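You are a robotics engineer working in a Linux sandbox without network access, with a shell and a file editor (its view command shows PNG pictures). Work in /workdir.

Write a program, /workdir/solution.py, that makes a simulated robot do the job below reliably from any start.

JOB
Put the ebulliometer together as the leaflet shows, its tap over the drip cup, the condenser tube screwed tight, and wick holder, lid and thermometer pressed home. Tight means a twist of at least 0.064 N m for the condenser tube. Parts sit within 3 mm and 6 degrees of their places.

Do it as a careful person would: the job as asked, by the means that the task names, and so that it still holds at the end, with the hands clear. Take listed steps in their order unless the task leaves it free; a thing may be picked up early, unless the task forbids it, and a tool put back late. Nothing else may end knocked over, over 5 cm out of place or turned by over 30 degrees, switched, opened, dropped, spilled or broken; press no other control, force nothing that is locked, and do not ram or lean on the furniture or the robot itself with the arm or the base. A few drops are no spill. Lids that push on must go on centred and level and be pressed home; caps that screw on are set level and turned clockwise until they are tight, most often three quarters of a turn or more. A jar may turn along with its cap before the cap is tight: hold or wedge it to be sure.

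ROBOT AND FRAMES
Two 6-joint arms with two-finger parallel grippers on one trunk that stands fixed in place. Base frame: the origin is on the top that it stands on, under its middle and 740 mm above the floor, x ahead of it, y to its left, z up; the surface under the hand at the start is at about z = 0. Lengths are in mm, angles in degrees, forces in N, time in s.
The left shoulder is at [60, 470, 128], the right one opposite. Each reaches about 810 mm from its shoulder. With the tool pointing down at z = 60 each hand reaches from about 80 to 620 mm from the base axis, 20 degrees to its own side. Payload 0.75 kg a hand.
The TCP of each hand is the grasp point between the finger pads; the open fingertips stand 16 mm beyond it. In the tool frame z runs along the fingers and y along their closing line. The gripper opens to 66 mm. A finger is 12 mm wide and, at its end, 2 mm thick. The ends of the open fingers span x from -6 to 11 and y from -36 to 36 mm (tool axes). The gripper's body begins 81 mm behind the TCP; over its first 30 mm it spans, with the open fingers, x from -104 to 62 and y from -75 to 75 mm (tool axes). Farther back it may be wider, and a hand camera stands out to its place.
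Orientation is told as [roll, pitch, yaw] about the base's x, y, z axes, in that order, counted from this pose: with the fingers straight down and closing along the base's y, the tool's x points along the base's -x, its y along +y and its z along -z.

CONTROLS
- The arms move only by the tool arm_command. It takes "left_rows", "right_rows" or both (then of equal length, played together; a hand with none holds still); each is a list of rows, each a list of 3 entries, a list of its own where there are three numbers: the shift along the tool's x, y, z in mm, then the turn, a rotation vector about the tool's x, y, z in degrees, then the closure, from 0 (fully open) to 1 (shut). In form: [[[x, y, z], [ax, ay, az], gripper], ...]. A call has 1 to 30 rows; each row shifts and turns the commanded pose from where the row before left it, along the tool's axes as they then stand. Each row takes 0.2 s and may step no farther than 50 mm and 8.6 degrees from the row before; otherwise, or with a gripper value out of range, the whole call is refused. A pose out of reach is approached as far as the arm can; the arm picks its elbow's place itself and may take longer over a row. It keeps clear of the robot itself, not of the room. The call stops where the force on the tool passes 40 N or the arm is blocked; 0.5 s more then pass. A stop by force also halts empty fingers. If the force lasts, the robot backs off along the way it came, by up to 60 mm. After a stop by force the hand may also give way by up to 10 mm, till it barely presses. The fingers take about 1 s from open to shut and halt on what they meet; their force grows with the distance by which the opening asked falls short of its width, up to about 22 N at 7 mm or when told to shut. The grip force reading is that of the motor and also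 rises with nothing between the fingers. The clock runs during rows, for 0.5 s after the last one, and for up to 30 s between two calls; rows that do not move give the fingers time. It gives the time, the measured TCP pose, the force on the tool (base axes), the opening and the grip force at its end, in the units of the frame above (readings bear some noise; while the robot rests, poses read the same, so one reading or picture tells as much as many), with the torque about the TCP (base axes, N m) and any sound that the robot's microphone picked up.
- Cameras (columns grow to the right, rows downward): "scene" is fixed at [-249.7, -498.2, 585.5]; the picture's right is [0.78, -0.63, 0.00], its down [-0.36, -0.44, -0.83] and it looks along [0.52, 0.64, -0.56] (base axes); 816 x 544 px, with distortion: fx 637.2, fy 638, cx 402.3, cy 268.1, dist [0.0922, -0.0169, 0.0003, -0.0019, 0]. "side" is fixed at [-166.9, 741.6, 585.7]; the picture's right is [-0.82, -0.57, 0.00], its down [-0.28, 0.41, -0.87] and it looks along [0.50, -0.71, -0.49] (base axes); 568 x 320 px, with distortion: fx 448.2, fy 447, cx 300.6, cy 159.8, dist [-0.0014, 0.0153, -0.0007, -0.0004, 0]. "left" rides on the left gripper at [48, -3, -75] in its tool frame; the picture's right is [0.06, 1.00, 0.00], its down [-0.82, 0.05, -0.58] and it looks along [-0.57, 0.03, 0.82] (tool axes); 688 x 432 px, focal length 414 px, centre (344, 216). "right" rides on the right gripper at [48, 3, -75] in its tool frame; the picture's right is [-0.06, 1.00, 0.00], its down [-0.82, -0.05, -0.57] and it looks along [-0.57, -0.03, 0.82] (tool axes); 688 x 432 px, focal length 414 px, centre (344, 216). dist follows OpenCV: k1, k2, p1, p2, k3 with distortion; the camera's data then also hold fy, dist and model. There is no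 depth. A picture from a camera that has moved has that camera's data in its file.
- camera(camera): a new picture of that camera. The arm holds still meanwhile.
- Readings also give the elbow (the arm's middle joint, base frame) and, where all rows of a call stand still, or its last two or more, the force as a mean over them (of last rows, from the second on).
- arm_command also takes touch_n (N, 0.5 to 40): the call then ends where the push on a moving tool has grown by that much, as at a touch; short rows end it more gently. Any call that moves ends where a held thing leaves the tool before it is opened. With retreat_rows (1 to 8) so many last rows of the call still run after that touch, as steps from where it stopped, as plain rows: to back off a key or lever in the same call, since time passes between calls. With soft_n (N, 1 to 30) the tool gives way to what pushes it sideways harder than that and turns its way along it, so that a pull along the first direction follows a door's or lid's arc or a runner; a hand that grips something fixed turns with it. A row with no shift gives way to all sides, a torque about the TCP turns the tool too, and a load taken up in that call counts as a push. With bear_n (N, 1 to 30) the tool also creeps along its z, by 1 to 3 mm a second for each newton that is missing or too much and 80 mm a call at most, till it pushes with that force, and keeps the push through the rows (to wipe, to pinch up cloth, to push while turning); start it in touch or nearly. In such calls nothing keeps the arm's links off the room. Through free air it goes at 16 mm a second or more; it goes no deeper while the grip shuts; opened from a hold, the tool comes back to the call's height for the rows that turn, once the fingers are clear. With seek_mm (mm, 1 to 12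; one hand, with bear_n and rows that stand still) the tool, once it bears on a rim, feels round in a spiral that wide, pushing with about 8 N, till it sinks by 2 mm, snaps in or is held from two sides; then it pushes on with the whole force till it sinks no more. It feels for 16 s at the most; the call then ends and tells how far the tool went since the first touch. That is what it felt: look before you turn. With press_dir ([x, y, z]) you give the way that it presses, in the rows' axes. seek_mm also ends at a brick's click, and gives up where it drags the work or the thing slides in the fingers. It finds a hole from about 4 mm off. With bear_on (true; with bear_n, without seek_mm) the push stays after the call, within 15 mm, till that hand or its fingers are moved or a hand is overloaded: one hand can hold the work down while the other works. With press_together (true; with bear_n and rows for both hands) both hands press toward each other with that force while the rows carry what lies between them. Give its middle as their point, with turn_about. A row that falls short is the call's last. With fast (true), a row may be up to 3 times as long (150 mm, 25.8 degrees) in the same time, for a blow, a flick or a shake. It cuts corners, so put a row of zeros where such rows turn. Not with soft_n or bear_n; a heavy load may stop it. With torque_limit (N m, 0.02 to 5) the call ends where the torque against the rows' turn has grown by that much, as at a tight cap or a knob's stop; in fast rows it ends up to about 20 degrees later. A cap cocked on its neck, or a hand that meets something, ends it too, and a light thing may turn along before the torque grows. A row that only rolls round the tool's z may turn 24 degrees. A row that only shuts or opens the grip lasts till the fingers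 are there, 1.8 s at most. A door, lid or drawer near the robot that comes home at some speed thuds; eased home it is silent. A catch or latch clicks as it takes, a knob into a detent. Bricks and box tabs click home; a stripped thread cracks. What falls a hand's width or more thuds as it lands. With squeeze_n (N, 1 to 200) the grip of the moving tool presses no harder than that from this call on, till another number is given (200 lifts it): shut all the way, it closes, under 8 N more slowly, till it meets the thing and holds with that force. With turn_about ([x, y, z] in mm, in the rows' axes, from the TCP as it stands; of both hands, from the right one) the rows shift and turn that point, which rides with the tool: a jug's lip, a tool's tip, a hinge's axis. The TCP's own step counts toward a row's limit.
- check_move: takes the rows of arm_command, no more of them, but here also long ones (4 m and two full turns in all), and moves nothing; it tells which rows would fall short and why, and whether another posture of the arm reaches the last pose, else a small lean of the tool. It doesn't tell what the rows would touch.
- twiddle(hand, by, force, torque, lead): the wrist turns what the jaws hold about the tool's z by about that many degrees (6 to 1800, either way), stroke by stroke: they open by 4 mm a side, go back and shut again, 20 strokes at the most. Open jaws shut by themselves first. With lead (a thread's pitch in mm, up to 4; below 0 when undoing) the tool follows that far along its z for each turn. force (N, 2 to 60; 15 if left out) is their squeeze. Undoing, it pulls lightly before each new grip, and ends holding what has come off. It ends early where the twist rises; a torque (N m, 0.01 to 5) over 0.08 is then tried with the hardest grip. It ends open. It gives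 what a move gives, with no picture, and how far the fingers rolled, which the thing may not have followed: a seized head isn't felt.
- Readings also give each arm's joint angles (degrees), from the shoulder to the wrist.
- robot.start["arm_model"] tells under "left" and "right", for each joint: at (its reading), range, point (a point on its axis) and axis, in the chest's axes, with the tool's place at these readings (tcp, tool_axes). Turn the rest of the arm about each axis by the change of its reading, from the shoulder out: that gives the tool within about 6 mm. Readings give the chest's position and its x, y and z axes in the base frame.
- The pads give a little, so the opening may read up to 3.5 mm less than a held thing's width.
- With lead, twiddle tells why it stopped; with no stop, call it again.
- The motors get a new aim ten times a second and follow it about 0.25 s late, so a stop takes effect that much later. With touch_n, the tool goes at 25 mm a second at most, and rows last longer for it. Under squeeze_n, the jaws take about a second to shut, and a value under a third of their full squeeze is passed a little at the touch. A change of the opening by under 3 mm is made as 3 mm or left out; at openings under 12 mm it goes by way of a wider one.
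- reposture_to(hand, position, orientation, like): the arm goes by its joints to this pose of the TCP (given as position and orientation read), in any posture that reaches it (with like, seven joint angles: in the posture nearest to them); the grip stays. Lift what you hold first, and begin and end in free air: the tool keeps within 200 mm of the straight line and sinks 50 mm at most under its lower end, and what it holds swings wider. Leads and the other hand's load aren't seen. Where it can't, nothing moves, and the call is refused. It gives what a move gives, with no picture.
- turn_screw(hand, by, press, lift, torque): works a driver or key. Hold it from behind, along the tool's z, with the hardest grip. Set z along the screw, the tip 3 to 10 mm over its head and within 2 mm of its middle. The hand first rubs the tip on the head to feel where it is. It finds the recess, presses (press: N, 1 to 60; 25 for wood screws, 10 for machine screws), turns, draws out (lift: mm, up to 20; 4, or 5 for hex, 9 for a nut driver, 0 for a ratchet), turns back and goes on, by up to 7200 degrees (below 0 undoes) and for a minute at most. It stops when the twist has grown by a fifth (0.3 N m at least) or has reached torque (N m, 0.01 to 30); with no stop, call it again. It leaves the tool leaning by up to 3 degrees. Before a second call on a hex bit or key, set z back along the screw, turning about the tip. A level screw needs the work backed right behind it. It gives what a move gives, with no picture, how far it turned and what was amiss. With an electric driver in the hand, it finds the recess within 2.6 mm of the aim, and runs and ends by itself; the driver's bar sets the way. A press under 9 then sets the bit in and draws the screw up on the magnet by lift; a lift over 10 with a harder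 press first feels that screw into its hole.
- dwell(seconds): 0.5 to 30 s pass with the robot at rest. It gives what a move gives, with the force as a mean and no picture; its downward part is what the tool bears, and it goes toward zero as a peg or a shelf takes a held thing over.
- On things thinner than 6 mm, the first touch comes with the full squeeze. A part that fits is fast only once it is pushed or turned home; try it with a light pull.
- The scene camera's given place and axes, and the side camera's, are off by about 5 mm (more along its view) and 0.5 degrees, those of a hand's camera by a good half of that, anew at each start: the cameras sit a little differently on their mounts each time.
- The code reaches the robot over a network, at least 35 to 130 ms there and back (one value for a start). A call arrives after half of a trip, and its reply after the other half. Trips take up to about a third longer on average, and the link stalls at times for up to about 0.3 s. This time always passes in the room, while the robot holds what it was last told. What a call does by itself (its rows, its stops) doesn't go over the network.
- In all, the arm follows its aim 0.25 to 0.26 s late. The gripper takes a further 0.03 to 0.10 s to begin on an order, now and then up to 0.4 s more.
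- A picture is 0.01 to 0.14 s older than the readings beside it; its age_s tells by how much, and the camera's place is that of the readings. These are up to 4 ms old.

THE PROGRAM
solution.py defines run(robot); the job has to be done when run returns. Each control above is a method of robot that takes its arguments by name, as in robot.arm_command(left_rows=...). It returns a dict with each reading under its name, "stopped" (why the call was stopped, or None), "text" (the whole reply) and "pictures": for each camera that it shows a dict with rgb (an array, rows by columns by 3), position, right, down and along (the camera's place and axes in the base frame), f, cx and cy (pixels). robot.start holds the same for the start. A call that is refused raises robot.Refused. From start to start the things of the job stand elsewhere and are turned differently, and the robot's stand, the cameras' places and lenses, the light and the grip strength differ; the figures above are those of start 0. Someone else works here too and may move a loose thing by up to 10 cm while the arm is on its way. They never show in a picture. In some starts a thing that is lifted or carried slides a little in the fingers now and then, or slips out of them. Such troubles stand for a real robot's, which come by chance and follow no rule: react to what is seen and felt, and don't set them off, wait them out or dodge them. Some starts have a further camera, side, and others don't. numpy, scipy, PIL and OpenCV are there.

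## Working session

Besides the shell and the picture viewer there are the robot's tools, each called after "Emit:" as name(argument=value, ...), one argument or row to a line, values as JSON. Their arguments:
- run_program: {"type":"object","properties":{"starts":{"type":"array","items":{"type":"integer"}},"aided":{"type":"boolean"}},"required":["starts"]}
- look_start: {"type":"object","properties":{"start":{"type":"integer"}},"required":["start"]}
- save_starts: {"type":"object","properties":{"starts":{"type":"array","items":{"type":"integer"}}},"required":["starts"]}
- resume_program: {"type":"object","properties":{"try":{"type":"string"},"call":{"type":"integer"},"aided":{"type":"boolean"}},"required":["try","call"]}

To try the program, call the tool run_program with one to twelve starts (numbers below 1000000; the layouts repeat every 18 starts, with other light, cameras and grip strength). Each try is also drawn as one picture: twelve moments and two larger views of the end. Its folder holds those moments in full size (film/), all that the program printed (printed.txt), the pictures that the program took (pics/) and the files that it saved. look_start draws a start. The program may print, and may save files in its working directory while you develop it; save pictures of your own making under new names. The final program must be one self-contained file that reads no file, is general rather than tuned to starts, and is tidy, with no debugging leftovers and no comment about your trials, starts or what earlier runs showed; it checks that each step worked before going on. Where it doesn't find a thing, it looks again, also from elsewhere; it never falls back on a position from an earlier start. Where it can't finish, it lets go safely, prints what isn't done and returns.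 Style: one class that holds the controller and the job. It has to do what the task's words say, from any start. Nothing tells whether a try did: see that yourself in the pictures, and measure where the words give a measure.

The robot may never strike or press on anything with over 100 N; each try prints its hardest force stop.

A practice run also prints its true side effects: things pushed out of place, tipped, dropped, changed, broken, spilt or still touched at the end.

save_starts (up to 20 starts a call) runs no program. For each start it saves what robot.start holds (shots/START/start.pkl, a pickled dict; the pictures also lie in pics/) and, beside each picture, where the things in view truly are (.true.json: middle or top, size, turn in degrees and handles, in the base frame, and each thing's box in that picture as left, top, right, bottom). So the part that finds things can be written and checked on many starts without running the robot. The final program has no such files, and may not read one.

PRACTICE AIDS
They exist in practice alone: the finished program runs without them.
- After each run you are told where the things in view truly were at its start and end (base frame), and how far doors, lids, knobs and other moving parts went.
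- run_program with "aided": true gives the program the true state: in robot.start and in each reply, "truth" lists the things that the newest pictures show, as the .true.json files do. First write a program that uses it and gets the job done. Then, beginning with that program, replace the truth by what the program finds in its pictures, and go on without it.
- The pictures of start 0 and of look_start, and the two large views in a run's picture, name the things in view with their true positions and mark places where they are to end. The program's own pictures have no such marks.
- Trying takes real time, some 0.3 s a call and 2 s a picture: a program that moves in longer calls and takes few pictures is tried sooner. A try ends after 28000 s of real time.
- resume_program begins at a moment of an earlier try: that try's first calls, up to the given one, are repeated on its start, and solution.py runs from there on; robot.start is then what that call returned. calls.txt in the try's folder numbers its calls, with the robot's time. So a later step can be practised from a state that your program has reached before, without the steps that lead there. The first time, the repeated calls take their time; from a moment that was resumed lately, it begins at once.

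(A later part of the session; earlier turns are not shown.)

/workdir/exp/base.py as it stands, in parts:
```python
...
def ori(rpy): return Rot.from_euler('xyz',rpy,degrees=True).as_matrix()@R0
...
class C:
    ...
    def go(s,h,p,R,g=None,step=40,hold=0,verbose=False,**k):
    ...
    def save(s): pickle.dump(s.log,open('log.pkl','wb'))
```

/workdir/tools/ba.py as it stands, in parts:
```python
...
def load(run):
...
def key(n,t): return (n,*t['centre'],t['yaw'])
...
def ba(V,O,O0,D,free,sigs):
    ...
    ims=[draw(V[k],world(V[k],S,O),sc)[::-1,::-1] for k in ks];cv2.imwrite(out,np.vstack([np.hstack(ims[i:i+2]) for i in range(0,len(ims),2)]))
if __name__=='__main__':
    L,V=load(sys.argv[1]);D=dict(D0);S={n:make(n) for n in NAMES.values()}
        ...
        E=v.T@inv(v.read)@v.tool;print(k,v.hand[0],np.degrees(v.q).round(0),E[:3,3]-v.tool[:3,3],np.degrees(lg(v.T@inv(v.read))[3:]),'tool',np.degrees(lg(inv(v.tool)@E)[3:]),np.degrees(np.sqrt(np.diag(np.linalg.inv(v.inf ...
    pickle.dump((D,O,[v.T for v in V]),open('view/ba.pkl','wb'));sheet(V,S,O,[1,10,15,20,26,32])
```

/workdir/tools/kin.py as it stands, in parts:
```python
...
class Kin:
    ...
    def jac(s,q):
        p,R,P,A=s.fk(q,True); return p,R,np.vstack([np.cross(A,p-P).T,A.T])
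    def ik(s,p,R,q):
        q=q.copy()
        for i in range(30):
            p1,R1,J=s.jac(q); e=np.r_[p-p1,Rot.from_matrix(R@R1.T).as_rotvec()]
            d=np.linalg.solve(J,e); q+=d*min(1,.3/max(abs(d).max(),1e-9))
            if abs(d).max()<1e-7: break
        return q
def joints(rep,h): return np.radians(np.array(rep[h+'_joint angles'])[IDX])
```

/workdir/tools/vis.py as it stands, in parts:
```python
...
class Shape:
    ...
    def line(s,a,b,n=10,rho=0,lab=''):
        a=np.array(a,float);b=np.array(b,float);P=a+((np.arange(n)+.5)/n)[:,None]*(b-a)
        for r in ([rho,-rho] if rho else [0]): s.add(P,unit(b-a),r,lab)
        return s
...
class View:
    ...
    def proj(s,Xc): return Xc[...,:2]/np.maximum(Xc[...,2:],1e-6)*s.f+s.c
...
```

View /workdir/view/a.png

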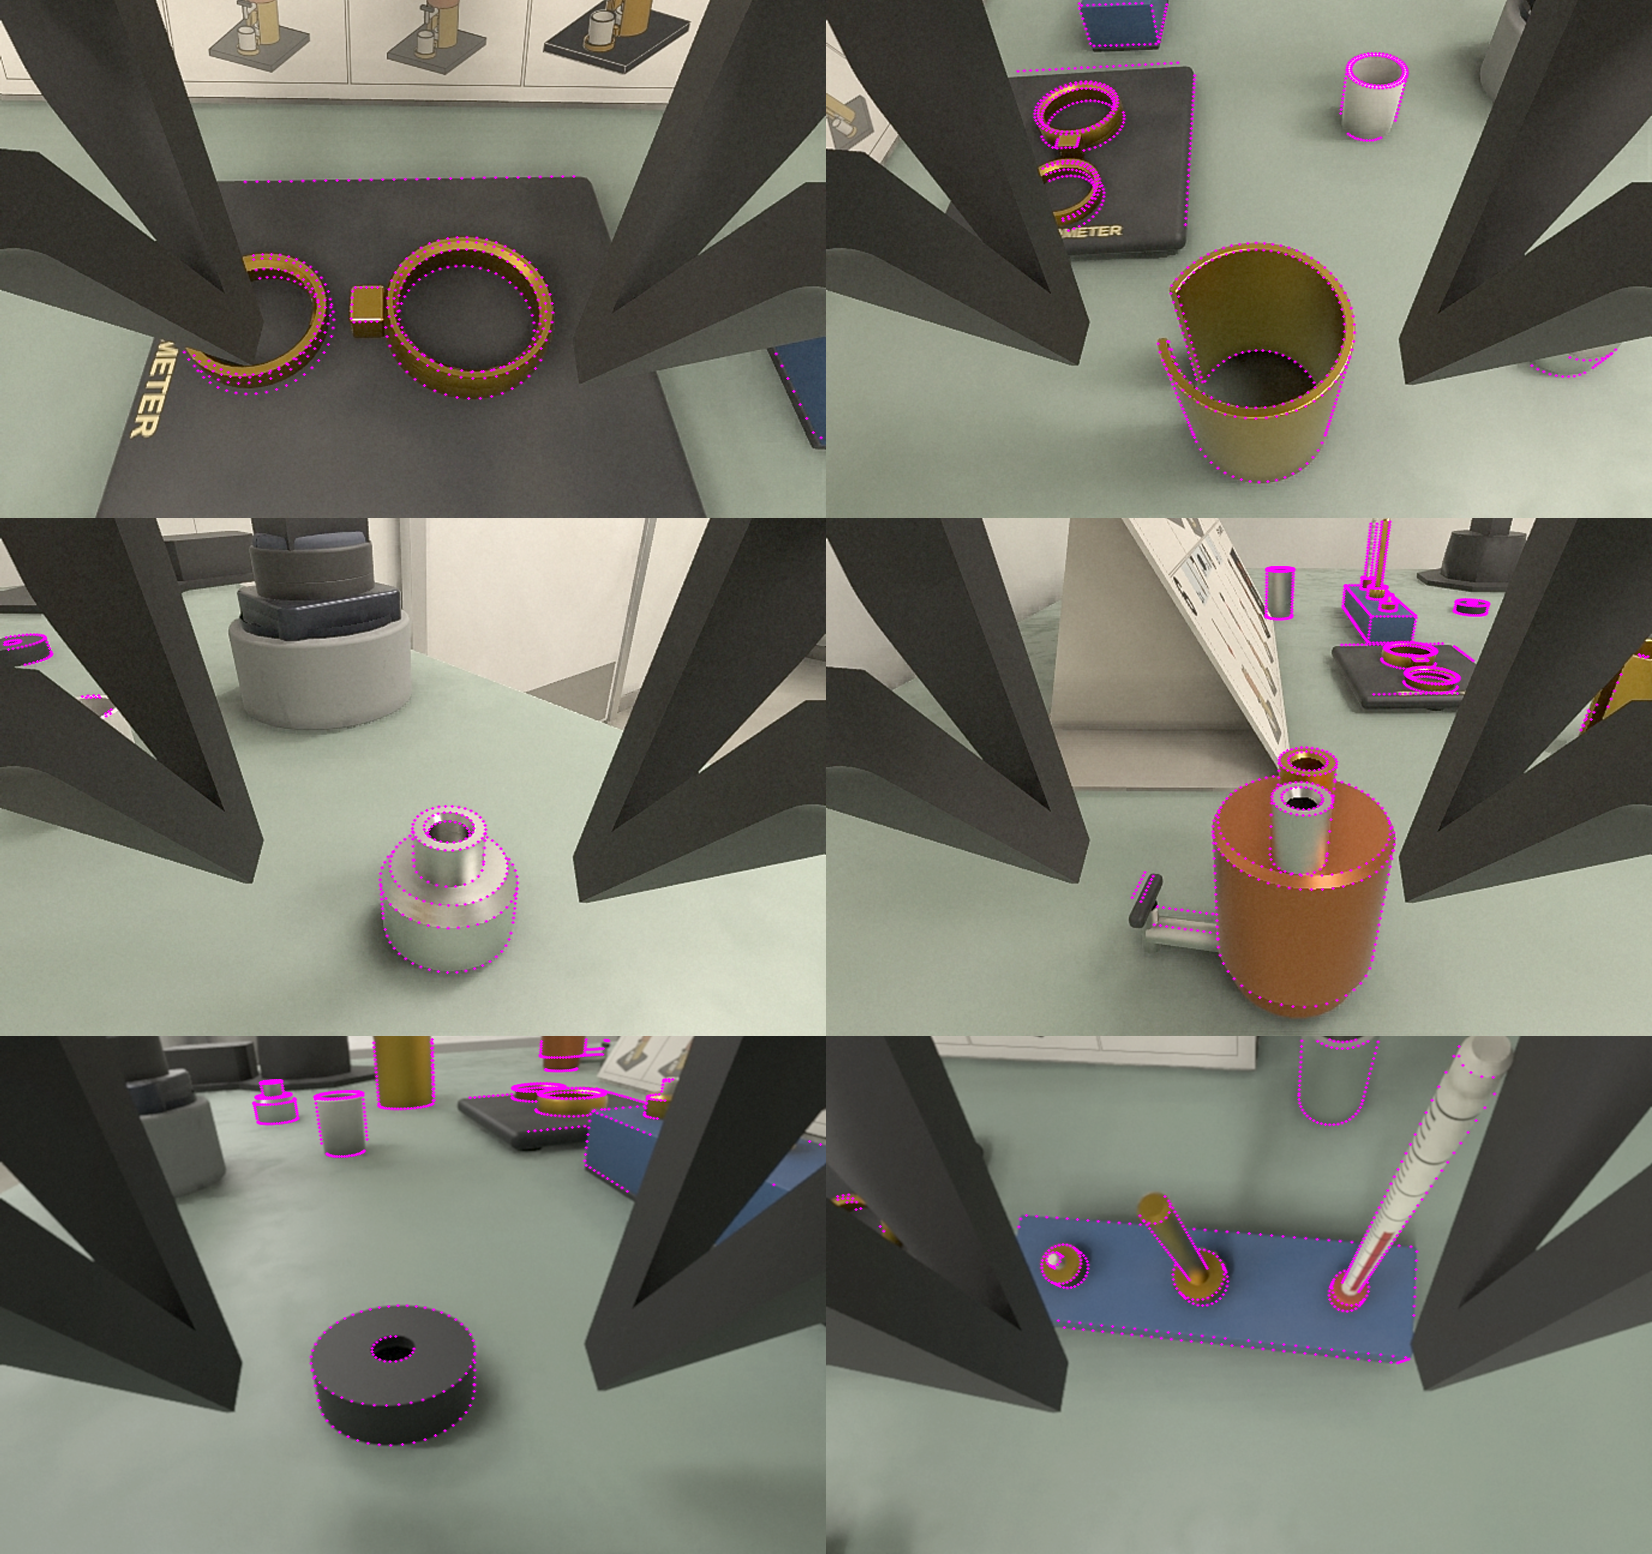

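```bash
cd /workdir; cat > tools/rect.py <<'E'
import sys;sys.path.insert(0,'tools')
from ba import *
def rect(v,T,o,ex,ey,xr,yr,sc):
    x,y=np.meshgrid(np.arange(xr[0],xr[1],1/sc),np.arange(yr[1],yr[0],-1/sc))
    X=np.array(o)+x[...,None]*np.array(ex)+y[...,None]*np.array(ey);u=v.proj(app(inv(v.T)@T,X)).astype(np.float32)
    im=cv2.remap((255*(v.rgb[...,::-1]/255.)**.7).astype(np.uint8),u[...,0],u[...,1],cv2.INTER_CUBIC)
    for gx in range(int(np.ceil(xr[0]/10))*10,xr[1],10):
        cv2.putText(im,str(gx),(int((gx-xr[0])*sc)-8,12),0,.35,(255,255,0),1)
        for gy in range(int(np.ceil(yr[0]/10))*10,yr[1],10):
            cv2.drawMarker(im,(int((gx-xr[0])*sc),int((yr[1]-gy)*sc)),(255,255,0),0,5)
            cv2.putText(im,str(gy),(0,int((yr[1]-gy)*sc)+4),0,.35,(255,255,0),1)
    return im
if __name__=='__main__':
    L,V=load('runs/003_start0');D,O,Ts=pickle.load(open('view/ba.pkl','rb'))
    for v,T in zip(V,Ts): v.T=T
    g=lambda v,n:O[key(n,v.W[n])]
    a=np.hstack([rect(V[k],g(V[k],'foot'),[0,0,z],[1,0,0],[0,1,0],(-70,70),(-85,85),4) for k,z in((0,22),(4,22),(10,12))])
    b=np.hstack([rect(V[k],g(V[k],'boiler'),[0,0,0],ex,[0,0,1],(-70,35),(-10,100),4) for k,ex in((20,[0,1,0]),(21,[0,1,0]),(19,[0,1,0]),(26,[0,1,0]))])
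    cv2.imwrite('view/a.png',np.vstack([a,b]))
E
python3 tools/rect.py
```

```text
(no output)
```

View /workdir/view/a.png

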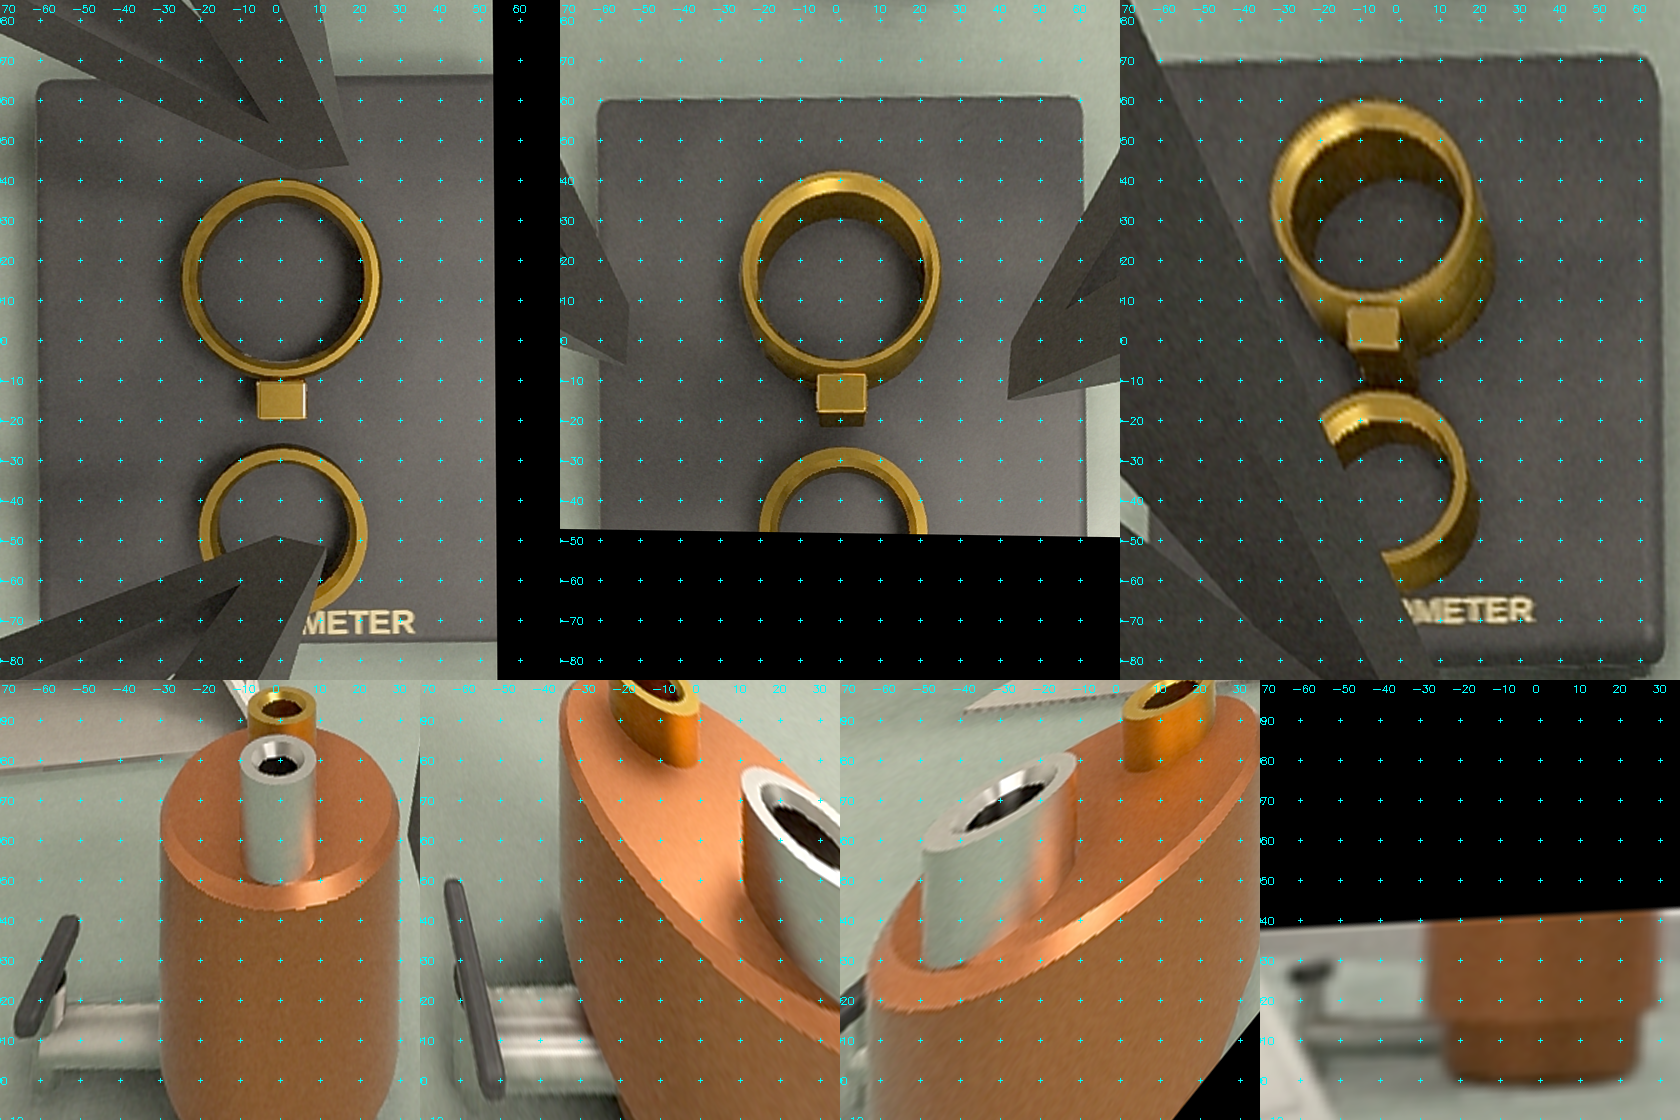

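```bash
cd /workdir; cat > tools/dims.json <<'E'
{"pz":14,"pf":3,"Ay":21,"Ao":24,"Ai":22.2,"Ab":20.7,"Abz":23.5,"Aw":25,"By":-42,"Bo":20.8,"Bi":19.2,"Bb":17.5,"Bz":22,"Bbz":19.5,"Kx":5.9,"Ky0":-4.5,"Ky1":-13.2,"Kz":25.8,
"Lr":19,"Lz":17,"Ls":16,"Lsz":22,"Ln":9.5,"Lh":6.5,"Lb":5.3,"Lbz":31.7,"L0":18.6,"Ur":16.3,"Ui":14.2,"U0":14,"Cr":28.8,"Ci":26,"Ca":17.6,
"Or":29.2,"Oz":69.5,"Ot":27.3,"Otz":73,"O0":24,"O1z":15,"Px":-13,"Pr":9.4,"Pi":6.4,"Pz":87,"Qx":19,"Qr":8.2,"Qi":5.5,"Tz":12,"Tr":4.5,"Hy":-57,"Hz":27,"Hx":12,"Hr":2.5,
"Ji":14.8,"Dr":21.4,"Di":5.5,"Wr":9.4,"Ww":3.2,"Nr":11.4,"N0":12.5,"Nt":4.5,"G0":3.5}
E
cat exp/base.py - > solution.py <<'E'
def run(robot):
    c=C(robot); rng=np.random.default_rng(1)
    for h,sg in(('left',1),('right',-1)):
        p=np.array([300,sg*220,300.]);R=ori([0,0,0])
        r=robot.reposture_to(hand=h,position=p.tolist(),orientation=[0,0,0]); print(r['text'] if h=='left' else '')
        c.last=r;c.cmd[h]=(p,R);c.log.append(dict(kind='go',hand=h,p=p,R=R,g=0,reply=r))
        for k in range(10):
            p=np.array([rng.uniform(150,350),sg*rng.uniform(20,330),rng.uniform(240,290)]);rpy=np.array([0,rng.uniform(-20,0),-sg*rng.uniform(0,120)]);c.go(h,p,ori(rpy),hold=2)
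            for j in range(3):
                p=p+rng.normal(size=3)*6;rpy=rpy+rng.normal(size=3)*1;c.go(h,p,ori(rpy),hold=2)
        p=np.array([250,sg*100,250.]);c.go(h,p,ori([0,0,0]),hold=2)
        for d in [1]*12+[-1]*24:
            p=p+[0,0,d];c.go(h,p,ori([0,0,0]))
        c.go(h,[300,sg*400,300],ori([0,0,0]))
    c.save()
E
```

```text
(no output)
```

Emit:
run_program(
  starts=[0,5],
  aided=true,
)

```text
start 0: the program ran to its end; ended at 184 s after 158 calls; force stops 0; side effects: none; picture: runs/004_start0/film.png
truly, at the start (base frame, mm): ebulliometer foot middle [296.0, 75.0, 13.0], turned -175.0 degrees; spirit lamp middle [57.0, 181.0, 17.0], turned 129.0 degrees; slotted chimney middle [184.0, 220.0, 38.0], turned 87.0 degrees; copper boiler middle [430.0, 406.0, 47.0], turned 84.0 degrees; cooling jacket middle [424.0, -185.0, 31.0], turned 99.0 degrees; drip cup middle [170.0, 126.0, 19.0], turned -131.0 degrees; wick holder middle [297.0, -74.0, 38.0], turned -87.0 degrees; condenser tube middle [300.0, -139.0, 74.0], turned -87.0 degrees; jacket lid middle [150.0, -221.0, 7.0], turned -138.0 degrees; thermometer middle [304.0, -204.0, 105.0], turned -87.0 degrees; thermometer holder middle [300.0, -139.0, 17.0], turned -87.0 degrees; ebulliometer leaflet middle [518.0, 74.0, 133.0], turned -87.0 degrees
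truly, at the end (base frame, mm): ebulliometer foot middle [296.0, 75.0, 13.0], turned -175.0 degrees; spirit lamp middle [57.0, 181.0, 17.0], turned 129.0 degrees; slotted chimney middle [184.0, 220.0, 38.0], turned 87.0 degrees; copper boiler middle [430.0, 406.0, 47.0], turned 84.0 degrees; cooling jacket middle [424.0, -185.0, 31.0], turned 99.0 degrees; drip cup middle [170.0, 126.0, 19.0], turned -131.0 degrees; wick holder middle [297.0, -74.0, 38.0], turned -87.0 degrees; condenser tube middle [300.0, -139.0, 74.0], turned -87.0 degrees; jacket lid middle [150.0, -221.0, 7.0], turned -138.0 degrees; thermometer middle [304.0, -204.0, 105.0], turned -87.0 degrees; thermometer holder middle [300.0, -139.0, 17.0], turned -87.0 degrees; ebulliometer leaflet middle [518.0, 74.0, 133.0], turned -87.0 degrees
time_s: 1.1
left_position: [302.6, 215.5, 291.8]
left_orientation: [0.7, 0.7, 0.0]
left_contact_force: [4.1, -5.0, 2.6]
left_ft_torque: [-0.17, -0.1, -0.01]
left_finger_gap: 66.0
left_grasp_force: 0.0
left_joint angles: [46.4, 0.4, 0.0, 77.2, 0.0, 103.3, 46.4]
left_elbow: [102.9, 425.3, 428.0]
right_position: [325.6, -134.9, 214.3]
right_orientation: [-0.8, 0.6, 0.2]
right_contact_force: [-2.8, -3.5, -2.3]
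right_ft_torque: [0.16, -0.09, -0.03]
right_finger_gap: 66.0
right_grasp_force: 0.1
right_joint angles: [51.6, 14.2, 0.0, 73.9, 0.0, 92.9, 51.3]
right_elbow: [142.0, -367.0, 404.0]
chest position: [0.0, -0.1, 127.8]
chest axes: [[1.0, 0.0, 0.0], [0.0, 1.0, 0.0], [0.0, 0.0, 1.0]]

start 5: the program ran to its end; ended at 180 s after 158 calls; force stops 0; side effects: none; picture: runs/004_start5/film.png
truly, at the start (base frame, mm): ebulliometer foot middle [201.0, 195.0, 13.0], turned -144.0 degrees; spirit lamp middle [162.0, -1.0, 17.0], turned -122.0 degrees; slotted chimney middle [382.0, 187.0, 38.0], turned -94.0 degrees; copper boiler middle [366.0, 303.0, 47.0], turned -90.0 degrees; cooling jacket middle [386.0, 43.0, 31.0], turned 161.0 degrees; drip cup middle [279.0, 340.0, 19.0], turned 14.0 degrees; wick holder middle [355.0, -49.0, 38.0], turned -108.0 degrees; condenser tube middle [335.0, -110.0, 74.0], turned -108.0 degrees; jacket lid middle [159.0, -236.0, 7.0], turned 103.0 degrees; thermometer middle [315.0, -172.0, 105.0], turned -108.0 degrees; thermometer holder middle [335.0, -110.0, 17.0], turned -108.0 degrees; ebulliometer leaflet middle [598.0, 204.0, 133.0], turned -92.0 degrees
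truly, at the end (base frame, mm): ebulliometer foot middle [201.0, 195.0, 13.0], turned -144.0 degrees; spirit lamp middle [162.0, -1.0, 17.0], turned -122.0 degrees; slotted chimney middle [382.0, 187.0, 38.0], turned -94.0 degrees; copper boiler middle [366.0, 303.0, 47.0], turned -90.0 degrees; cooling jacket middle [386.0, 43.0, 31.0], turned 161.0 degrees; drip cup middle [279.0, 340.0, 19.0], turned 14.0 degrees; wick holder middle [355.0, -49.0, 38.0], turned -108.0 degrees; condenser tube middle [335.0, -110.0, 74.0], turned -108.0 degrees; jacket lid middle [159.0, -236.0, 7.0], turned 103.0 degrees; thermometer holder middle [335.0, -110.0, 17.0], turned -108.0 degrees; ebulliometer leaflet middle [598.0, 204.0, 133.0], turned -92.0 degrees
time_s: 0.9
left_position: [301.5, 216.3, 292.5]
left_orientation: [0.9, 1.3, -0.1]
left_contact_force: [4.7, -5.9, 4.1]
left_ft_torque: [0.09, 0.15, -0.01]
left_finger_gap: 65.9
left_grasp_force: 0.2
left_joint angles: [46.2, 0.6, 0.0, 76.9, 0.3, 104.1, 46.1]
left_elbow: [103.1, 425.0, 427.1]
right_position: [349.1, -48.6, 212.9]
right_orientation: [-0.9, 0.8, 0.2]
right_contact_force: [-6.4, -10.4, -6.2]
right_ft_torque: [0.11, -0.18, -0.01]
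right_finger_gap: 65.9
right_grasp_force: 0.1
right_joint angles: [55.5, 36.3, 0.0, 38.7, 0.1, 106.2, 55.3]
right_elbow: [188.2, -283.9, 335.0]
chest position: [-0.0, 0.1, 128.1]
chest axes: [[1.0, 0.0, 0.0], [0.0, 1.0, 0.0], [0.0, 0.0, 1.0]]
```

```bash
cd /workdir; cat > tools/plot.py <<'E'
import numpy as np,cv2
def plot(series,w=420,h=260,title=''):
    im=np.full((h,w,3),255,np.uint8);X=np.concatenate([np.asarray(s[0],float) for s in series]);Y=np.concatenate([np.asarray(s[1],float) for s in series])
    x0,x1,y0,y1=X.min(),X.max()+1e-9,Y.min(),Y.max()+1e-9;f=lambda x,y:(int(45+(x-x0)/(x1-x0)*(w-55)),int(h-20-(y-y0)/(y1-y0)*(h-40)))
    cv2.line(im,f(x0,0),f(x1,0),(200,200,200));cv2.line(im,f(0,y0),f(0,y1),(200,200,200))
    for k,s in enumerate(series):
        col=[(200,0,0),(0,0,220),(0,150,0),(0,0,0),(200,0,200),(0,160,200)][k%6];P=[f(x,y) for x,y in zip(s[0],s[1])]
        for p in P: cv2.circle(im,p,2,col,-1)
        if len(s)>2: cv2.polylines(im,[np.array(P)],False,col)
    for t,p in(('%.3g'%y1,(0,24)),('%.3g'%y0,(0,h-20)),('%.3g'%x0,(40,h-4)),('%.3g'%x1,(w-45,h-4)),(title,(60,12))): cv2.putText(im,t,p,0,.42,(0,0,0))
    return im
def grid(ims,c,out='view/a.png'):
    ims=list(ims)
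    while len(ims)%c: ims.append(ims[0]*0+255)
    cv2.imwrite(out,np.vstack([np.hstack(ims[i:i+c]) for i in range(0,len(ims),c)]))
E
python3 - <<'E'
import sys; sys.path.insert(0,'tools')
from kin import *
from plot import *
import pickle
np.set_printoptions(precision=2,suppress=True,linewidth=200)
S=[[] for i in range(6)];S2=[[] for i in range(6)]
for run in ('runs/004_start0','runs/004_start5'):
  L=pickle.load(open(run+'/log.pkl','rb'))
  for h in('left','right'):
    K=Kin(L[0]['reply'],h);rows=[]
    for e in L[1:]:
        if e['hand']!=h: continue
        r=e['reply'];q=joints(r,h);pr=np.array(r[h+'_position']);Rr=ori(r[h+'_orientation'])
        qc=K.ik(e['p'],e['R'],q); qr=K.ik(pr,Rr,q);J=K.jac(qr)[2];tau=J.T@np.r_[np.array(r[h+'_contact_force'])/1000,r[h+'_ft_torque']]
        rows.append(np.r_[np.degrees(qc-qr),tau,np.degrees(qr),pr,np.degrees(qc)])
    A=np.array(rows)
    for i in range(6): S[i].append((A[:41,i],A[:41,6+i]));S2[i].append((A[41:-1,21+i]-A[41,21+i],A[41:-1,12+i]-A[41,21+i],1))
    if h=='left': print(A[41:-1,18:21].T)
grid([plot(S[i],title=f'j{i+1} err vs tau') for i in range(6)]+[plot(S2[i],title=f'j{i+1} cmd vs q') for i in(1,2,4)],3)
E
```

```text
[[251.5 251.5 251.3 251.3 251.1 251.3 251.1 251.1 250.9 251.2 251.  251.2 251.1 251.5 251.5 251.7 251.5 251.9 251.4 251.4 251.4 251.  250.9 251.  251.2 250.9 250.7 250.7 250.8 250.9 251.1 250.7
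  251.  250.9 250.9 250.9 251.1]
 [101.  100.9 101.3 101.3 101.3 101.  101.5 101.4 101.8 101.2 101.5 100.7 100.7 100.1 100.   99.6 100.   99.7  99.8  99.8  99.9  99.6  99.8  99.8  99.5  99.7  99.7  99.6  99.3  99.8  99.4  99.5
   99.7  99.7  99.8  99.8  99.4]
 [245.2 245.3 245.4 245.4 248.2 249.9 250.1 250.2 251.1 253.3 253.5 255.  255.1 255.3 255.4 255.3 252.2 251.8 248.9 248.7 246.6 246.  244.8 242.4 242.3 241.4 238.9 238.9 238.4 237.3 236.9 234.3
  232.3 230.7 230.  229.5 229.2]]
[[250.  249.8 249.6 249.5 249.5 249.3 249.3 249.5 249.4 249.4 249.3 249.7 249.3 249.3 249.3 249.5 249.7 249.7 250.1 249.9 249.9 250.2 250.2 250.4 250.4 250.5 250.4 250.4 250.2 250.  249.9 250.2
  250.3 250.3 250.1 250.1 250.4]
 [102.  101.  100.8 101.  101.  101.2 101.2 101.  101.2 101.1 101.2 101.3 101.2 101.2 101.1 100.8 100.3 100.2 100.1 100.  100.  100.  100.   99.3  99.4  99.5  99.5  99.2  99.5  99.8  99.8  99.7
   99.9  99.9  99.4  99.4  99.7]
 [244.1 244.9 245.8 246.6 246.7 248.1 248.6 250.4 250.6 251.4 252.2 253.6 255.2 255.3 255.3 255.2 255.1 254.9 252.9 251.1 250.1 248.4 248.3 248.  245.6 243.2 243.1 242.3 239.9 237.7 237.6 235.6
  234.5 234.4 232.5 232.4 230.3]]
```

View /workdir/view/a.png

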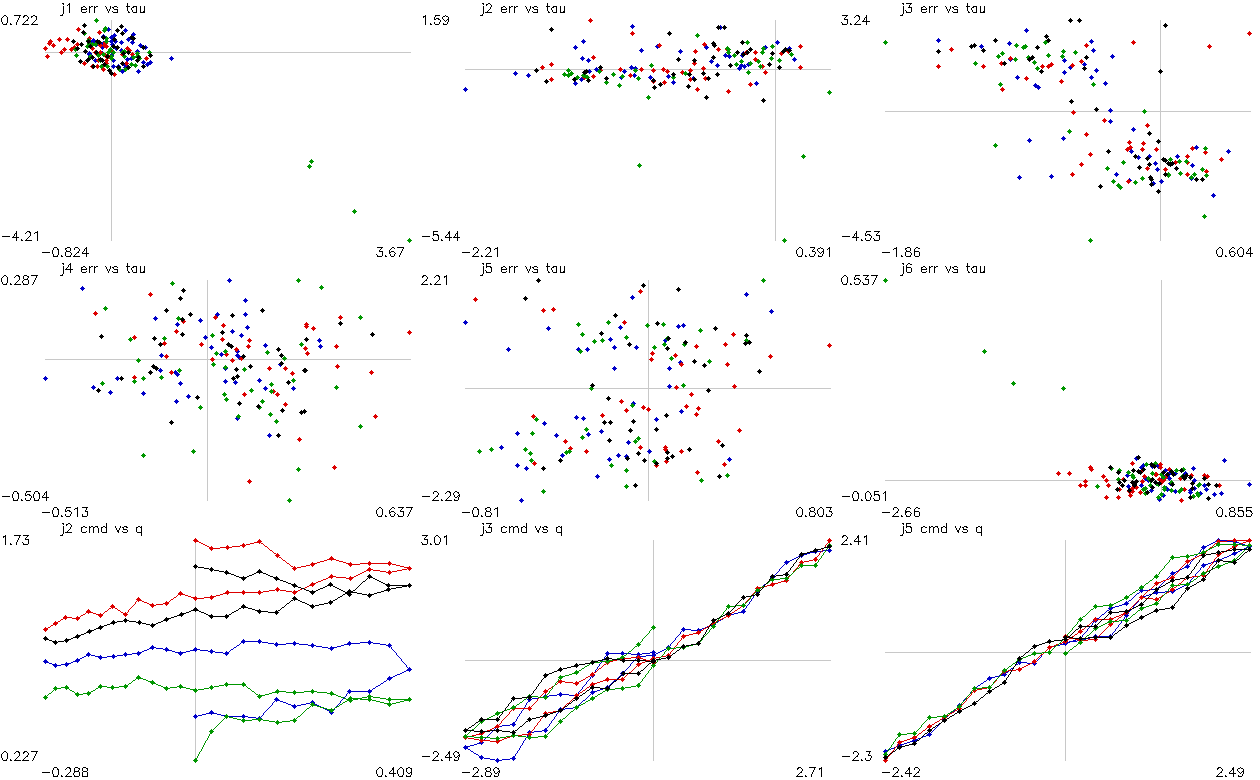

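```bash
cd /workdir; cat > exp/base2.py <<'E'
import numpy as np, time, pickle, cv2
from scipy.spatial.transform import Rotation as Rot
R0=np.diag([-1.,1,-1])
def ori(rpy): return Rot.from_euler('xyz',rpy,degrees=True).as_matrix()@R0
def ax(k,a):
    c,s=np.cos(a),np.sin(a);R=np.eye(3);i,j=(k+1)%3,(k+2)%3;R[i,i]=R[j,j]=c;R[j,i]=s;R[i,j]=-s;return R
CT=np.array([[0,0,1.],[0,1,0],[-1,0,0]]);L1,A1,L2,L3=305.85,np.radians(11.23),300.,199.7
SG={'left':-1,'right':1};LIM=np.radians([[-175,175],[-104,70],[2,178],[-175,175],[-105,126],[-175,175]])
def fk(h,q):
    s=SG[h];R1=ax(2,s*q[0]);R3=R1@ax(1,q[1]+q[2]-np.pi/2);R=R3@ax(0,s*q[3])@ax(1,q[4])@ax(0,s*q[5])@CT
    return np.array([60,-470*s,128])+R1@ax(1,q[1]+A1)@[0,0,L1]+R3[:,0]*L2+R[:,2]*L3,R
def ik(h,p,R):
    s=SG[h];w=p-R[:,2]*L3-[60,-470*s,128];d=np.linalg.norm(w)
    if d>L1+L2-1: return None
    a=np.arctan2(w[1],w[0]);el=np.arcsin(w[2]/d);q2=np.pi/2-el-np.arccos((L1*L1+d*d-L2*L2)/(2*L1*d))-A1
    fp=-el+np.arccos((L2*L2+d*d-L1*L1)/(2*L2*d));M=(ax(2,a)@ax(1,fp)).T@R@CT.T
    return np.array([s*a,q2,fp-q2+np.pi/2,s*np.arctan2(M[1,0],-M[2,0]),np.arccos(M[0,0]),s*np.arctan2(M[0,1],M[0,2])])
CAM={'left':np.array([48,-3,-75.]),'right':np.array([48,3,-75.])}
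class C:
    def __init__(s,robot):
        s.r=robot; s.last=robot.start; s.log=[dict(kind='start',reply=robot.start)]; s.g={'left':0,'right':0}
        s.truth={t['name']:t for t in robot.start.get('truth',[])}
    def pose(s,h): return np.array(s.last[h+'_position']),ori(s.last[h+'_orientation'])
    def q(s,h): return ik(h,*s.pose(h))
    def send(s,h,poses,hold=0,**k):
        rows=[[list(map(float,a[1].T@(b[0]-a[0]))),list(map(float,Rot.from_matrix(a[1].T@b[1]).as_rotvec(degrees=True))),s.g[h]] for a,b in zip(poses,poses[1:])]+[[[0,0,0],[0,0,0],s.g[h]]]*hold
        for i in range(0,len(rows),30): s.last=s.r.arm_command(**{h+'_rows':rows[i:i+30]},**k)
        s.log.append(dict(kind='go',hand=h,p=poses[-1][0],R=poses[-1][1],reply=s.last))
        if s.last['stopped']: print('stopped',s.last['stopped'])
    def goq(s,h,q):
        q0=s.q(h);P=[fk(h,q0+(q-q0)*t) for t in np.linspace(0,1,21)]
        n=int(np.ceil(20*max(max(np.linalg.norm(a[0]-b[0])/45,np.degrees(Rot.from_matrix(a[1].T@b[1]).magnitude())/8) for a,b in zip(P,P[1:]))))
        s.send(h,[fk(h,q0+(q-q0)*t) for t in np.linspace(0,1,n+1)])
    def go(s,h,p,R,**k):
        p0,Ra=s.pose(h);rv=Rot.from_matrix(Ra.T@R).as_rotvec();n=int(max(1,np.ceil(np.linalg.norm(p-p0)/40),np.ceil(np.degrees(np.linalg.norm(rv))/8)))
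        s.send(h,[(p0+(p-p0)*t,Ra@Rot.from_rotvec(rv*t).as_matrix()) for t in np.linspace(0,1,n+1)],**k)
    def snap(s,h,tag=''):
        r=s.r.camera(camera=h); P=r['pictures'][h]
        s.log.append(dict(kind='pic',hand=h,tag=tag,pic=P,reply=s.last,truth=r.get('truth')))
        for t in r.get('truth',[]): s.truth[t['name']]=t
    def save(s): pickle.dump(s.log,open('log.pkl','wb'))
E
cat exp/base2.py - > solution.py <<'E'
def run(robot):
    c=C(robot); rng=np.random.default_rng(1);T=c.truth
    park=np.radians([-10,-35,95,0,110,0])
    for h in SG: p,R=c.pose(h);c.go(h,np.array([p[0],p[1],max(p[2],250)]),R);c.goq(h,park)
    c.snap('scene')
    pts=np.array([t['centre'] for n,t in T.items() if 'leaflet' not in n]);foot=np.array(T['ebulliometer foot']['centre'])
    for h in SG:
        Q=[]
        while len(Q)<36:
            p=np.array([rng.uniform(130,420),rng.uniform(-450,450),rng.uniform(235,320)]);R=ax(2,rng.uniform(-3.14,3.14))@ori([rng.uniform(-20,20),rng.uniform(-35,25),0]);q=ik(h,p,R)
            if q is None or (q<LIM[:,0]+.1).any() or (q>LIM[:,1]-.1).any() or q[2]<.7 or q[4]<.4 or abs(q[3])>1 or q[0]>1.5 or q[0]<-.2 or q[1]<-.8 or (p-R[:,2]*200)[0]<130: continue
            Rc=R@np.array([[0,1,0],[-.82,0,-.57],[-.57,0,.82]]).T
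            def seen(X):
                x=(X-p-R@CAM[h])@Rc;u=x[...,:2]/x[...,2:]*414
                return (x[...,2]>50)&(x[...,2]<480)&(abs(u[...,0])<310)&(abs(u[...,1])<190)&((u[...,1]<-110)|(abs(u[...,0])<120+.4*(u[...,1]+100)))
            if seen(pts).sum()>=3: Q.append(q)
        while Q:
            k=int(np.argmin([abs((q-c.q(h))*[1,1,1,1,1,.5]).max() for q in Q]));q=Q.pop(k);c.goq(h,q);c.snap(h)
            if len(Q)%9==0:
                for d in(1,-1):
                    c.send(h,[fk(h,q),fk(h,q+d*.04),fk(h,q+d*.02),fk(h,q)]);c.snap(h,'rep')
            if len(Q)%9==4:
                for it in range(5):
                    q1=c.q(h);away=np.radians([1,1,-1.2,1,1,1.5])
                    q2=q if it else q1
                    c.send(h,[fk(h,q1),fk(h,q1+away),fk(h,q1+away),fk(h,q2)])
                    print(h,it,(c.pose(h)[0]-fk(h,q)[0]).round(1),np.degrees(c.q(h)-q).round(2))
        c.goq(h,park)
    c.save()
E
```

```text
(no output)
```

Emit:
run_program(
  starts=[10,16],
  aided=true,
)

```text
start 10: the program ran to its end; ended at 214 s after 223 calls; force stops 0; side effects: none; picture: runs/005_start10/film.png
truly, at the start (base frame, mm): ebulliometer foot middle [209.0, -12.0, 13.0], turned -78.0 degrees; spirit lamp middle [139.0, -154.0, 17.0], turned -45.0 degrees; slotted chimney middle [206.0, 252.0, 38.0], turned -92.0 degrees; copper boiler middle [361.0, 270.0, 47.0], turned 107.0 degrees; cooling jacket middle [296.0, -211.0, 31.0], turned -161.0 degrees; drip cup middle [397.0, 169.0, 19.0], turned -96.0 degrees; wick holder middle [405.0, -125.0, 38.0], turned -101.0 degrees; condenser tube middle [393.0, -189.0, 74.0], turned -101.0 degrees; jacket lid middle [346.0, -35.0, 7.0], turned -87.0 degrees;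 thermometer middle [381.0, -252.0, 105.0], turned -101.0 degrees; thermometer holder middle [393.0, -189.0, 17.0], turned -101.0 degrees; ebulliometer leaflet middle [565.0, 62.0, 133.0], turned -94.0 degrees
truly, at the end (base frame, mm): ebulliometer foot middle [209.0, -12.0, 13.0], turned -78.0 degrees; spirit lamp middle [139.0, -154.0, 17.0], turned -45.0 degrees; slotted chimney middle [206.0, 252.0, 38.0], turned -92.0 degrees; copper boiler middle [361.0, 270.0, 47.0], turned 107.0 degrees; cooling jacket middle [296.0, -211.0, 31.0], turned -161.0 degrees; drip cup middle [397.0, 169.0, 19.0], turned -96.0 degrees; wick holder middle [405.0, -125.0, 38.0], turned -101.0 degrees; condenser tube middle [393.0, -189.0, 74.0], turned -101.0 degrees; jacket lid middle [346.0, -35.0, 7.0], turned -87.0 degrees; thermometer middle [381.0, -252.0, 105.0], turned -101.0 degrees
left 0 [-0.6 -1.2 -0.9] [ 0.33  0.26 -0.32 -0.47  0.08 -0.16]
left 1 [ 0.4 -0.1 -1.1] [ 0.06  0.25 -0.21 -0.22  0.18 -0.13]
left 2 [ 0.3 -0.9 -1.1] [ 0.05  0.24 -0.19 -0.06 -0.03  0.08]
left 3 [-0.7 -0.3 -1. ] [0.03 0.11 0.06 0.18 0.06 0.05]
left 4 [ 1.  -1.  -2.5] [-0.1   0.1   0.35  0.1  -0.5  -0.04]
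left 0 [ 0.4 -1.6 -1.6] [-0.03  0.72 -0.57  0.05  0.62 -0.39]
left 1 [-0.5 -0.8  1.2] [ 0.01  0.05 -0.21  0.21  0.02  0.1 ]
left 2 [-0.   0.3 -1.2] [-0.03 -0.15  0.38  0.07 -0.32 -0.15]
left 3 [-0.5  0.4 -0.1] [ 0.21  0.02 -0.09 -0.29  0.26  0.05]
left 4 [ 2.5 -0.2 -0.2] [-0.44  0.11 -0.04  0.14 -0.09 -0.17]
left 0 [-2.4  2.2 -1.3] [-0.45 -0.09  0.51  1.25  0.68 -0.41]
left 1 [-1.8  1.7  1.4] [ 0.11 -0.25 -0.02 -0.19  0.49 -0.15]
left 2 [ 1.5 -1.6  2.3] [ 0.01  0.05 -0.42 -0.05 -0.4   0.14]
left 3 [0.1 0.6 0.6] [-0.2   0.02 -0.1   0.36  0.22  0.04]
left 4 [ 0.2  0.3 -1.5] [ 0.01  0.03  0.19 -0.13 -0.01 -0.2 ]
left 0 [ 1.1 -0.4  2.8] [-0.69  0.12 -0.07  1.7   0.14 -0.27]
left 1 [ 0.5 -0.4 -3.2] [-0.04  0.24  0.31  0.11 -0.21 -0.4 ]
left 2 [ 0.1 -0.5 -0.5] [ 0.24  0.16 -0.3  -0.54  0.11  0.53]
left 3 [0.1 0.3 1.3] [-0.09 -0.2   0.1   0.11 -0.17  0.1 ]
left 4 [-1.2  0.5  2.3] [-0.06 -0.26 -0.    0.2   0.19 -0.28]
right 0 [2.5 4.6 3.2] [ 0.52  0.84 -1.17 -0.28 -0.02  0.5 ]
right 1 [-0.2 -0.5  0.2] [-0.26  0.04 -0.1   0.25  0.21 -0.08]
right 2 [0.4 0.6 1.1] [ 0.24  0.31 -0.43 -0.24  0.33  0.28]
right 3 [ 0.1 -0.6 -0.2] [ 0.01 -0.19  0.19 -0.13 -0.18  0.04]
right 4 [ 0.5  0.6 -0.5] [-0.    0.09  0.04  0.02 -0.17  0.06]
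right 0 [ 2.4  3.7 -6.9] [ 0.08  1.06 -0.17 -0.18 -0.53  0.4 ]
right 1 [ 1.   1.6 -1.1] [ 0.01  0.21 -0.07 -0.02 -0.36 -0.1 ]
right 2 [-0.9  0.1  0.1] [ 0.04  0.01 -0.03  0.15  0.14  0.05]
right 3 [-1.  -1.3  0. ] [ 0.05 -0.42  0.58 -0.07 -0.26  0.03]
right 4 [-0.9 -0.6  2.3] [ 0.04 -0.42  0.15  0.02 -0.09 -0.04]
right 0 [-0.7 -1.7  0.5] [-0.11 -0.45  0.51  0.05 -0.18  0.04]
right 1 [-2.  -0.6  0.7] [ 0.14 -0.42  0.44  0.06 -0.15  0.2 ]
right 2 [ 0.3 -1.1  0.5] [-0.12 -0.23  0.21 -0.04 -0.12 -0.18]
right 3 [0.5 0.3 0.8] [-0.13  0.32 -0.56  0.23  0.47 -0.08]
right 4 [ 1.4  1.1 -2.3] [ 0.11  0.56 -0.33 -0.34  0.14 -0.08]
right 0 [-4.5 -0.6  3.6] [ 0.34 -0.79 -0.03  0.35  0.49  0.23]
right 1 [-1.1 -1.3  2.5] [ 0.09 -0.71  0.23 -0.15 -0.24  0.02]
right 2 [ 0.2 -0.2 -1.3] [ 0.    0.19  0.08 -0.08  0.12  0.35]
right 3 [ 2.8  2.2 -2.1] [-0.23  0.68 -0.25  0.22 -0.32 -0.37]
right 4 [-0.4  0.4  1.3] [ 0.23  0.19 -0.4  -0.18  0.5   0.33]

start 16: the program ran to its end; ended at 227 s after 223 calls; force stops 0; side effects: none; picture: runs/005_start16/film.png
truly, at the start (base frame, mm): ebulliometer foot middle [246.0, 17.0, 13.0], turned 140.0 degrees; spirit lamp middle [243.0, 333.0, 17.0], turned 70.0 degrees; slotted chimney middle [443.0, 21.0, 38.0], turned -106.0 degrees; copper boiler middle [425.0, 167.0, 47.0], turned 138.0 degrees; cooling jacket middle [222.0, -149.0, 31.0], turned 41.0 degrees; drip cup middle [232.0, 197.0, 19.0], turned 26.0 degrees; wick holder middle [344.0, -287.0, 38.0], turned -66.0 degrees; condenser tube middle [370.0, -346.0, 74.0], turned -66.0 degrees; jacket lid middle [365.0, -192.0, 7.0], turned -150.0 degrees; thermometer middle [396.0, -406.0, 105.0], turned -66.0 degrees; thermometer holder middle [370.0,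 -346.0, 17.0], turned -66.0 degrees; ebulliometer leaflet middle [608.0, 23.0, 133.0], turned -91.0 degrees
truly, at the end (base frame, mm): ebulliometer foot middle [246.0, 17.0, 13.0], turned 140.0 degrees; spirit lamp middle [243.0, 333.0, 17.0], turned 70.0 degrees; slotted chimney middle [443.0, 21.0, 38.0], turned -106.0 degrees; copper boiler middle [425.0, 167.0, 47.0], turned 138.0 degrees; cooling jacket middle [222.0, -149.0, 31.0], turned 41.0 degrees; drip cup middle [232.0, 197.0, 19.0], turned 26.0 degrees; wick holder middle [344.0, -287.0, 38.0], turned -66.0 degrees; condenser tube middle [370.0, -346.0, 74.0], turned -66.0 degrees; jacket lid middle [365.0, -192.0, 7.0], turned -150.0 degrees; thermometer middle [396.0, -406.0, 105.0], turned -66.0 degrees; thermometer holder middle [370.0, -346.0, 17.0], turned -66.0 degrees
left 0 [ 0.3 -1.5 -3.9] [-0.09  0.54  0.22  0.32 -0.33  0.44]
left 1 [ 0.9  0.8 -2.7] [-0.31  0.32  0.17  0.11  0.03 -0.25]
left 2 [-0.9 -0.9  1.4] [ 0.1  -0.16 -0.1   0.21 -0.05  0.2 ]
left 3 [-0.8 -0.5  2.2] [ 0.34 -0.17 -0.26 -0.23  0.17  0.18]
left 4 [0.8 1.  1.1] [-0.3  -0.24  0.02  0.08 -0.06 -0.38]
left 0 [ 1.3 -3.5 -1.1] [-0.09  1.23 -1.57  0.52  0.91  0.47]
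left 1 [ 1.9 -1.8 -3.6] [-0.03  0.92 -0.52 -0.06  0.33 -0.01]
left 2 [-0.8 -0.8  1. ] [ 0.23 -0.06 -0.1  -0.14  0.01  0.16]
left 3 [ 0.7  1.2 -0.5] [-0.34 -0.23  0.38  0.36 -0.31 -0.3 ]
left 4 [-1.2  1.3  0.3] [ 0.17 -0.32  0.47 -0.34  0.01 -0.25]
left 0 [-1.1 -2.1 -5.5] [ 0.17  1.03 -0.3   0.24  0.48  0.44]
left 1 [ 1.  -1.3 -1.7] [-0.02  0.07  0.2  -0.12 -0.53  0.03]
left 2 [0.1 0.1 2.8] [-0.24  0.04 -0.58  0.53  0.38 -0.17]
left 3 [ 0.4  0.1 -1.3] [-0.02  0.07  0.18 -0.1  -0.07 -0.06]
left 4 [-0.8  0.1  1.7] [ 0.11  0.02 -0.37  0.    0.32  0.39]
left 0 [ 0.  -3.5  0.2] [ 0.05  0.25 -0.32  0.33 -0.47 -0.02]
left 1 [ 0.3 -1.9  1. ] [ 0.15  0.2  -0.37 -0.15 -0.02  0.17]
left 2 [-0.6 -0.2 -1.2] [ 0.13  0.06  0.15 -0.08 -0.04  0.04]
left 3 [ 0.5  1.2 -0.2] [-0.23 -0.13  0.15  0.19 -0.05 -0.35]
left 4 [-1.6  0.1  2.6] [ 0.28 -0.11 -0.36 -0.12  0.59  0.06]
right 0 [-0.8  1.2  0.8] [ 0.16 -0.26  0.12  0.16 -0.23  0.18]
right 1 [-0.4  0.6 -0.6] [ 0.02 -0.03  0.15  0.17 -0.09  0.04]
right 2 [0.3 0.1 0.4] [ 0.14  0.31 -0.41 -0.24  0.44  0.03]
right 3 [ 0.9 -0.5 -1.5] [-0.19  0.08  0.2   0.07 -0.27 -0.09]
right 4 [ 0.1 -0.3  0.7] [-0.11  0.11 -0.26  0.08  0.25 -0.53]
right 0 [-1.9 -0.3  1.3] [ 0.11 -0.31  0.13 -0.11  0.18 -0.  ]
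right 1 [-1.1 -0.1 -0.2] [ 0.05 -0.28  0.4  -0.04 -0.16 -0.02]
right 2 [ 0.1 -0.2  0.7] [-0.02 -0.04 -0.09 -0.05  0.02 -0.05]
right 3 [ 1.  -0.6 -0.7] [-0.15  0.25 -0.19  0.04  0.17 -0.23]
right 4 [ 0.7  1.5 -0.6] [ 0.15  0.41 -0.43  0.06  0.23  0.21]
right 0 [-3.2 -0.5  4.1] [ 0.08 -0.15 -0.47  0.48  1.1   0.51]
right 1 [-0.1 -0.2 -0.2] [ 0.06 -0.16  0.12 -0.15 -0.18  0.06]
right 2 [ 1.1 -0.3 -0.2] [-0.25  0.12 -0.07  0.04  0.01 -0.15]
right 3 [-0.8  0.3 -0.3] [ 0.18  0.04  0.03 -0.02  0.08  0.32]
right 4 [ 0.2 -0.5 -0.6] [-0.07 -0.03  0.12 -0.09 -0.06 -0.15]
right 0 [ 1.7 -0.2 -3.3] [-0.34  0.04  0.61  0.14 -0.66 -0.63]
right 1 [ 0.5 -1.  -2.2] [ 0.13 -0.08  0.44 -0.5  -0.29  0.14]
right 2 [-1.6  0.6  1.2] [ 0.25  0.05 -0.28  0.05  0.31  0.34]
right 3 [0.4 0.7 0.1] [-0.13  0.16 -0.17  0.23  0.04 -0.1 ]
right 4 [1.2 0.4 0.3] [-0.12  0.09 -0.16 -0.03 -0.05 -0.17]
```

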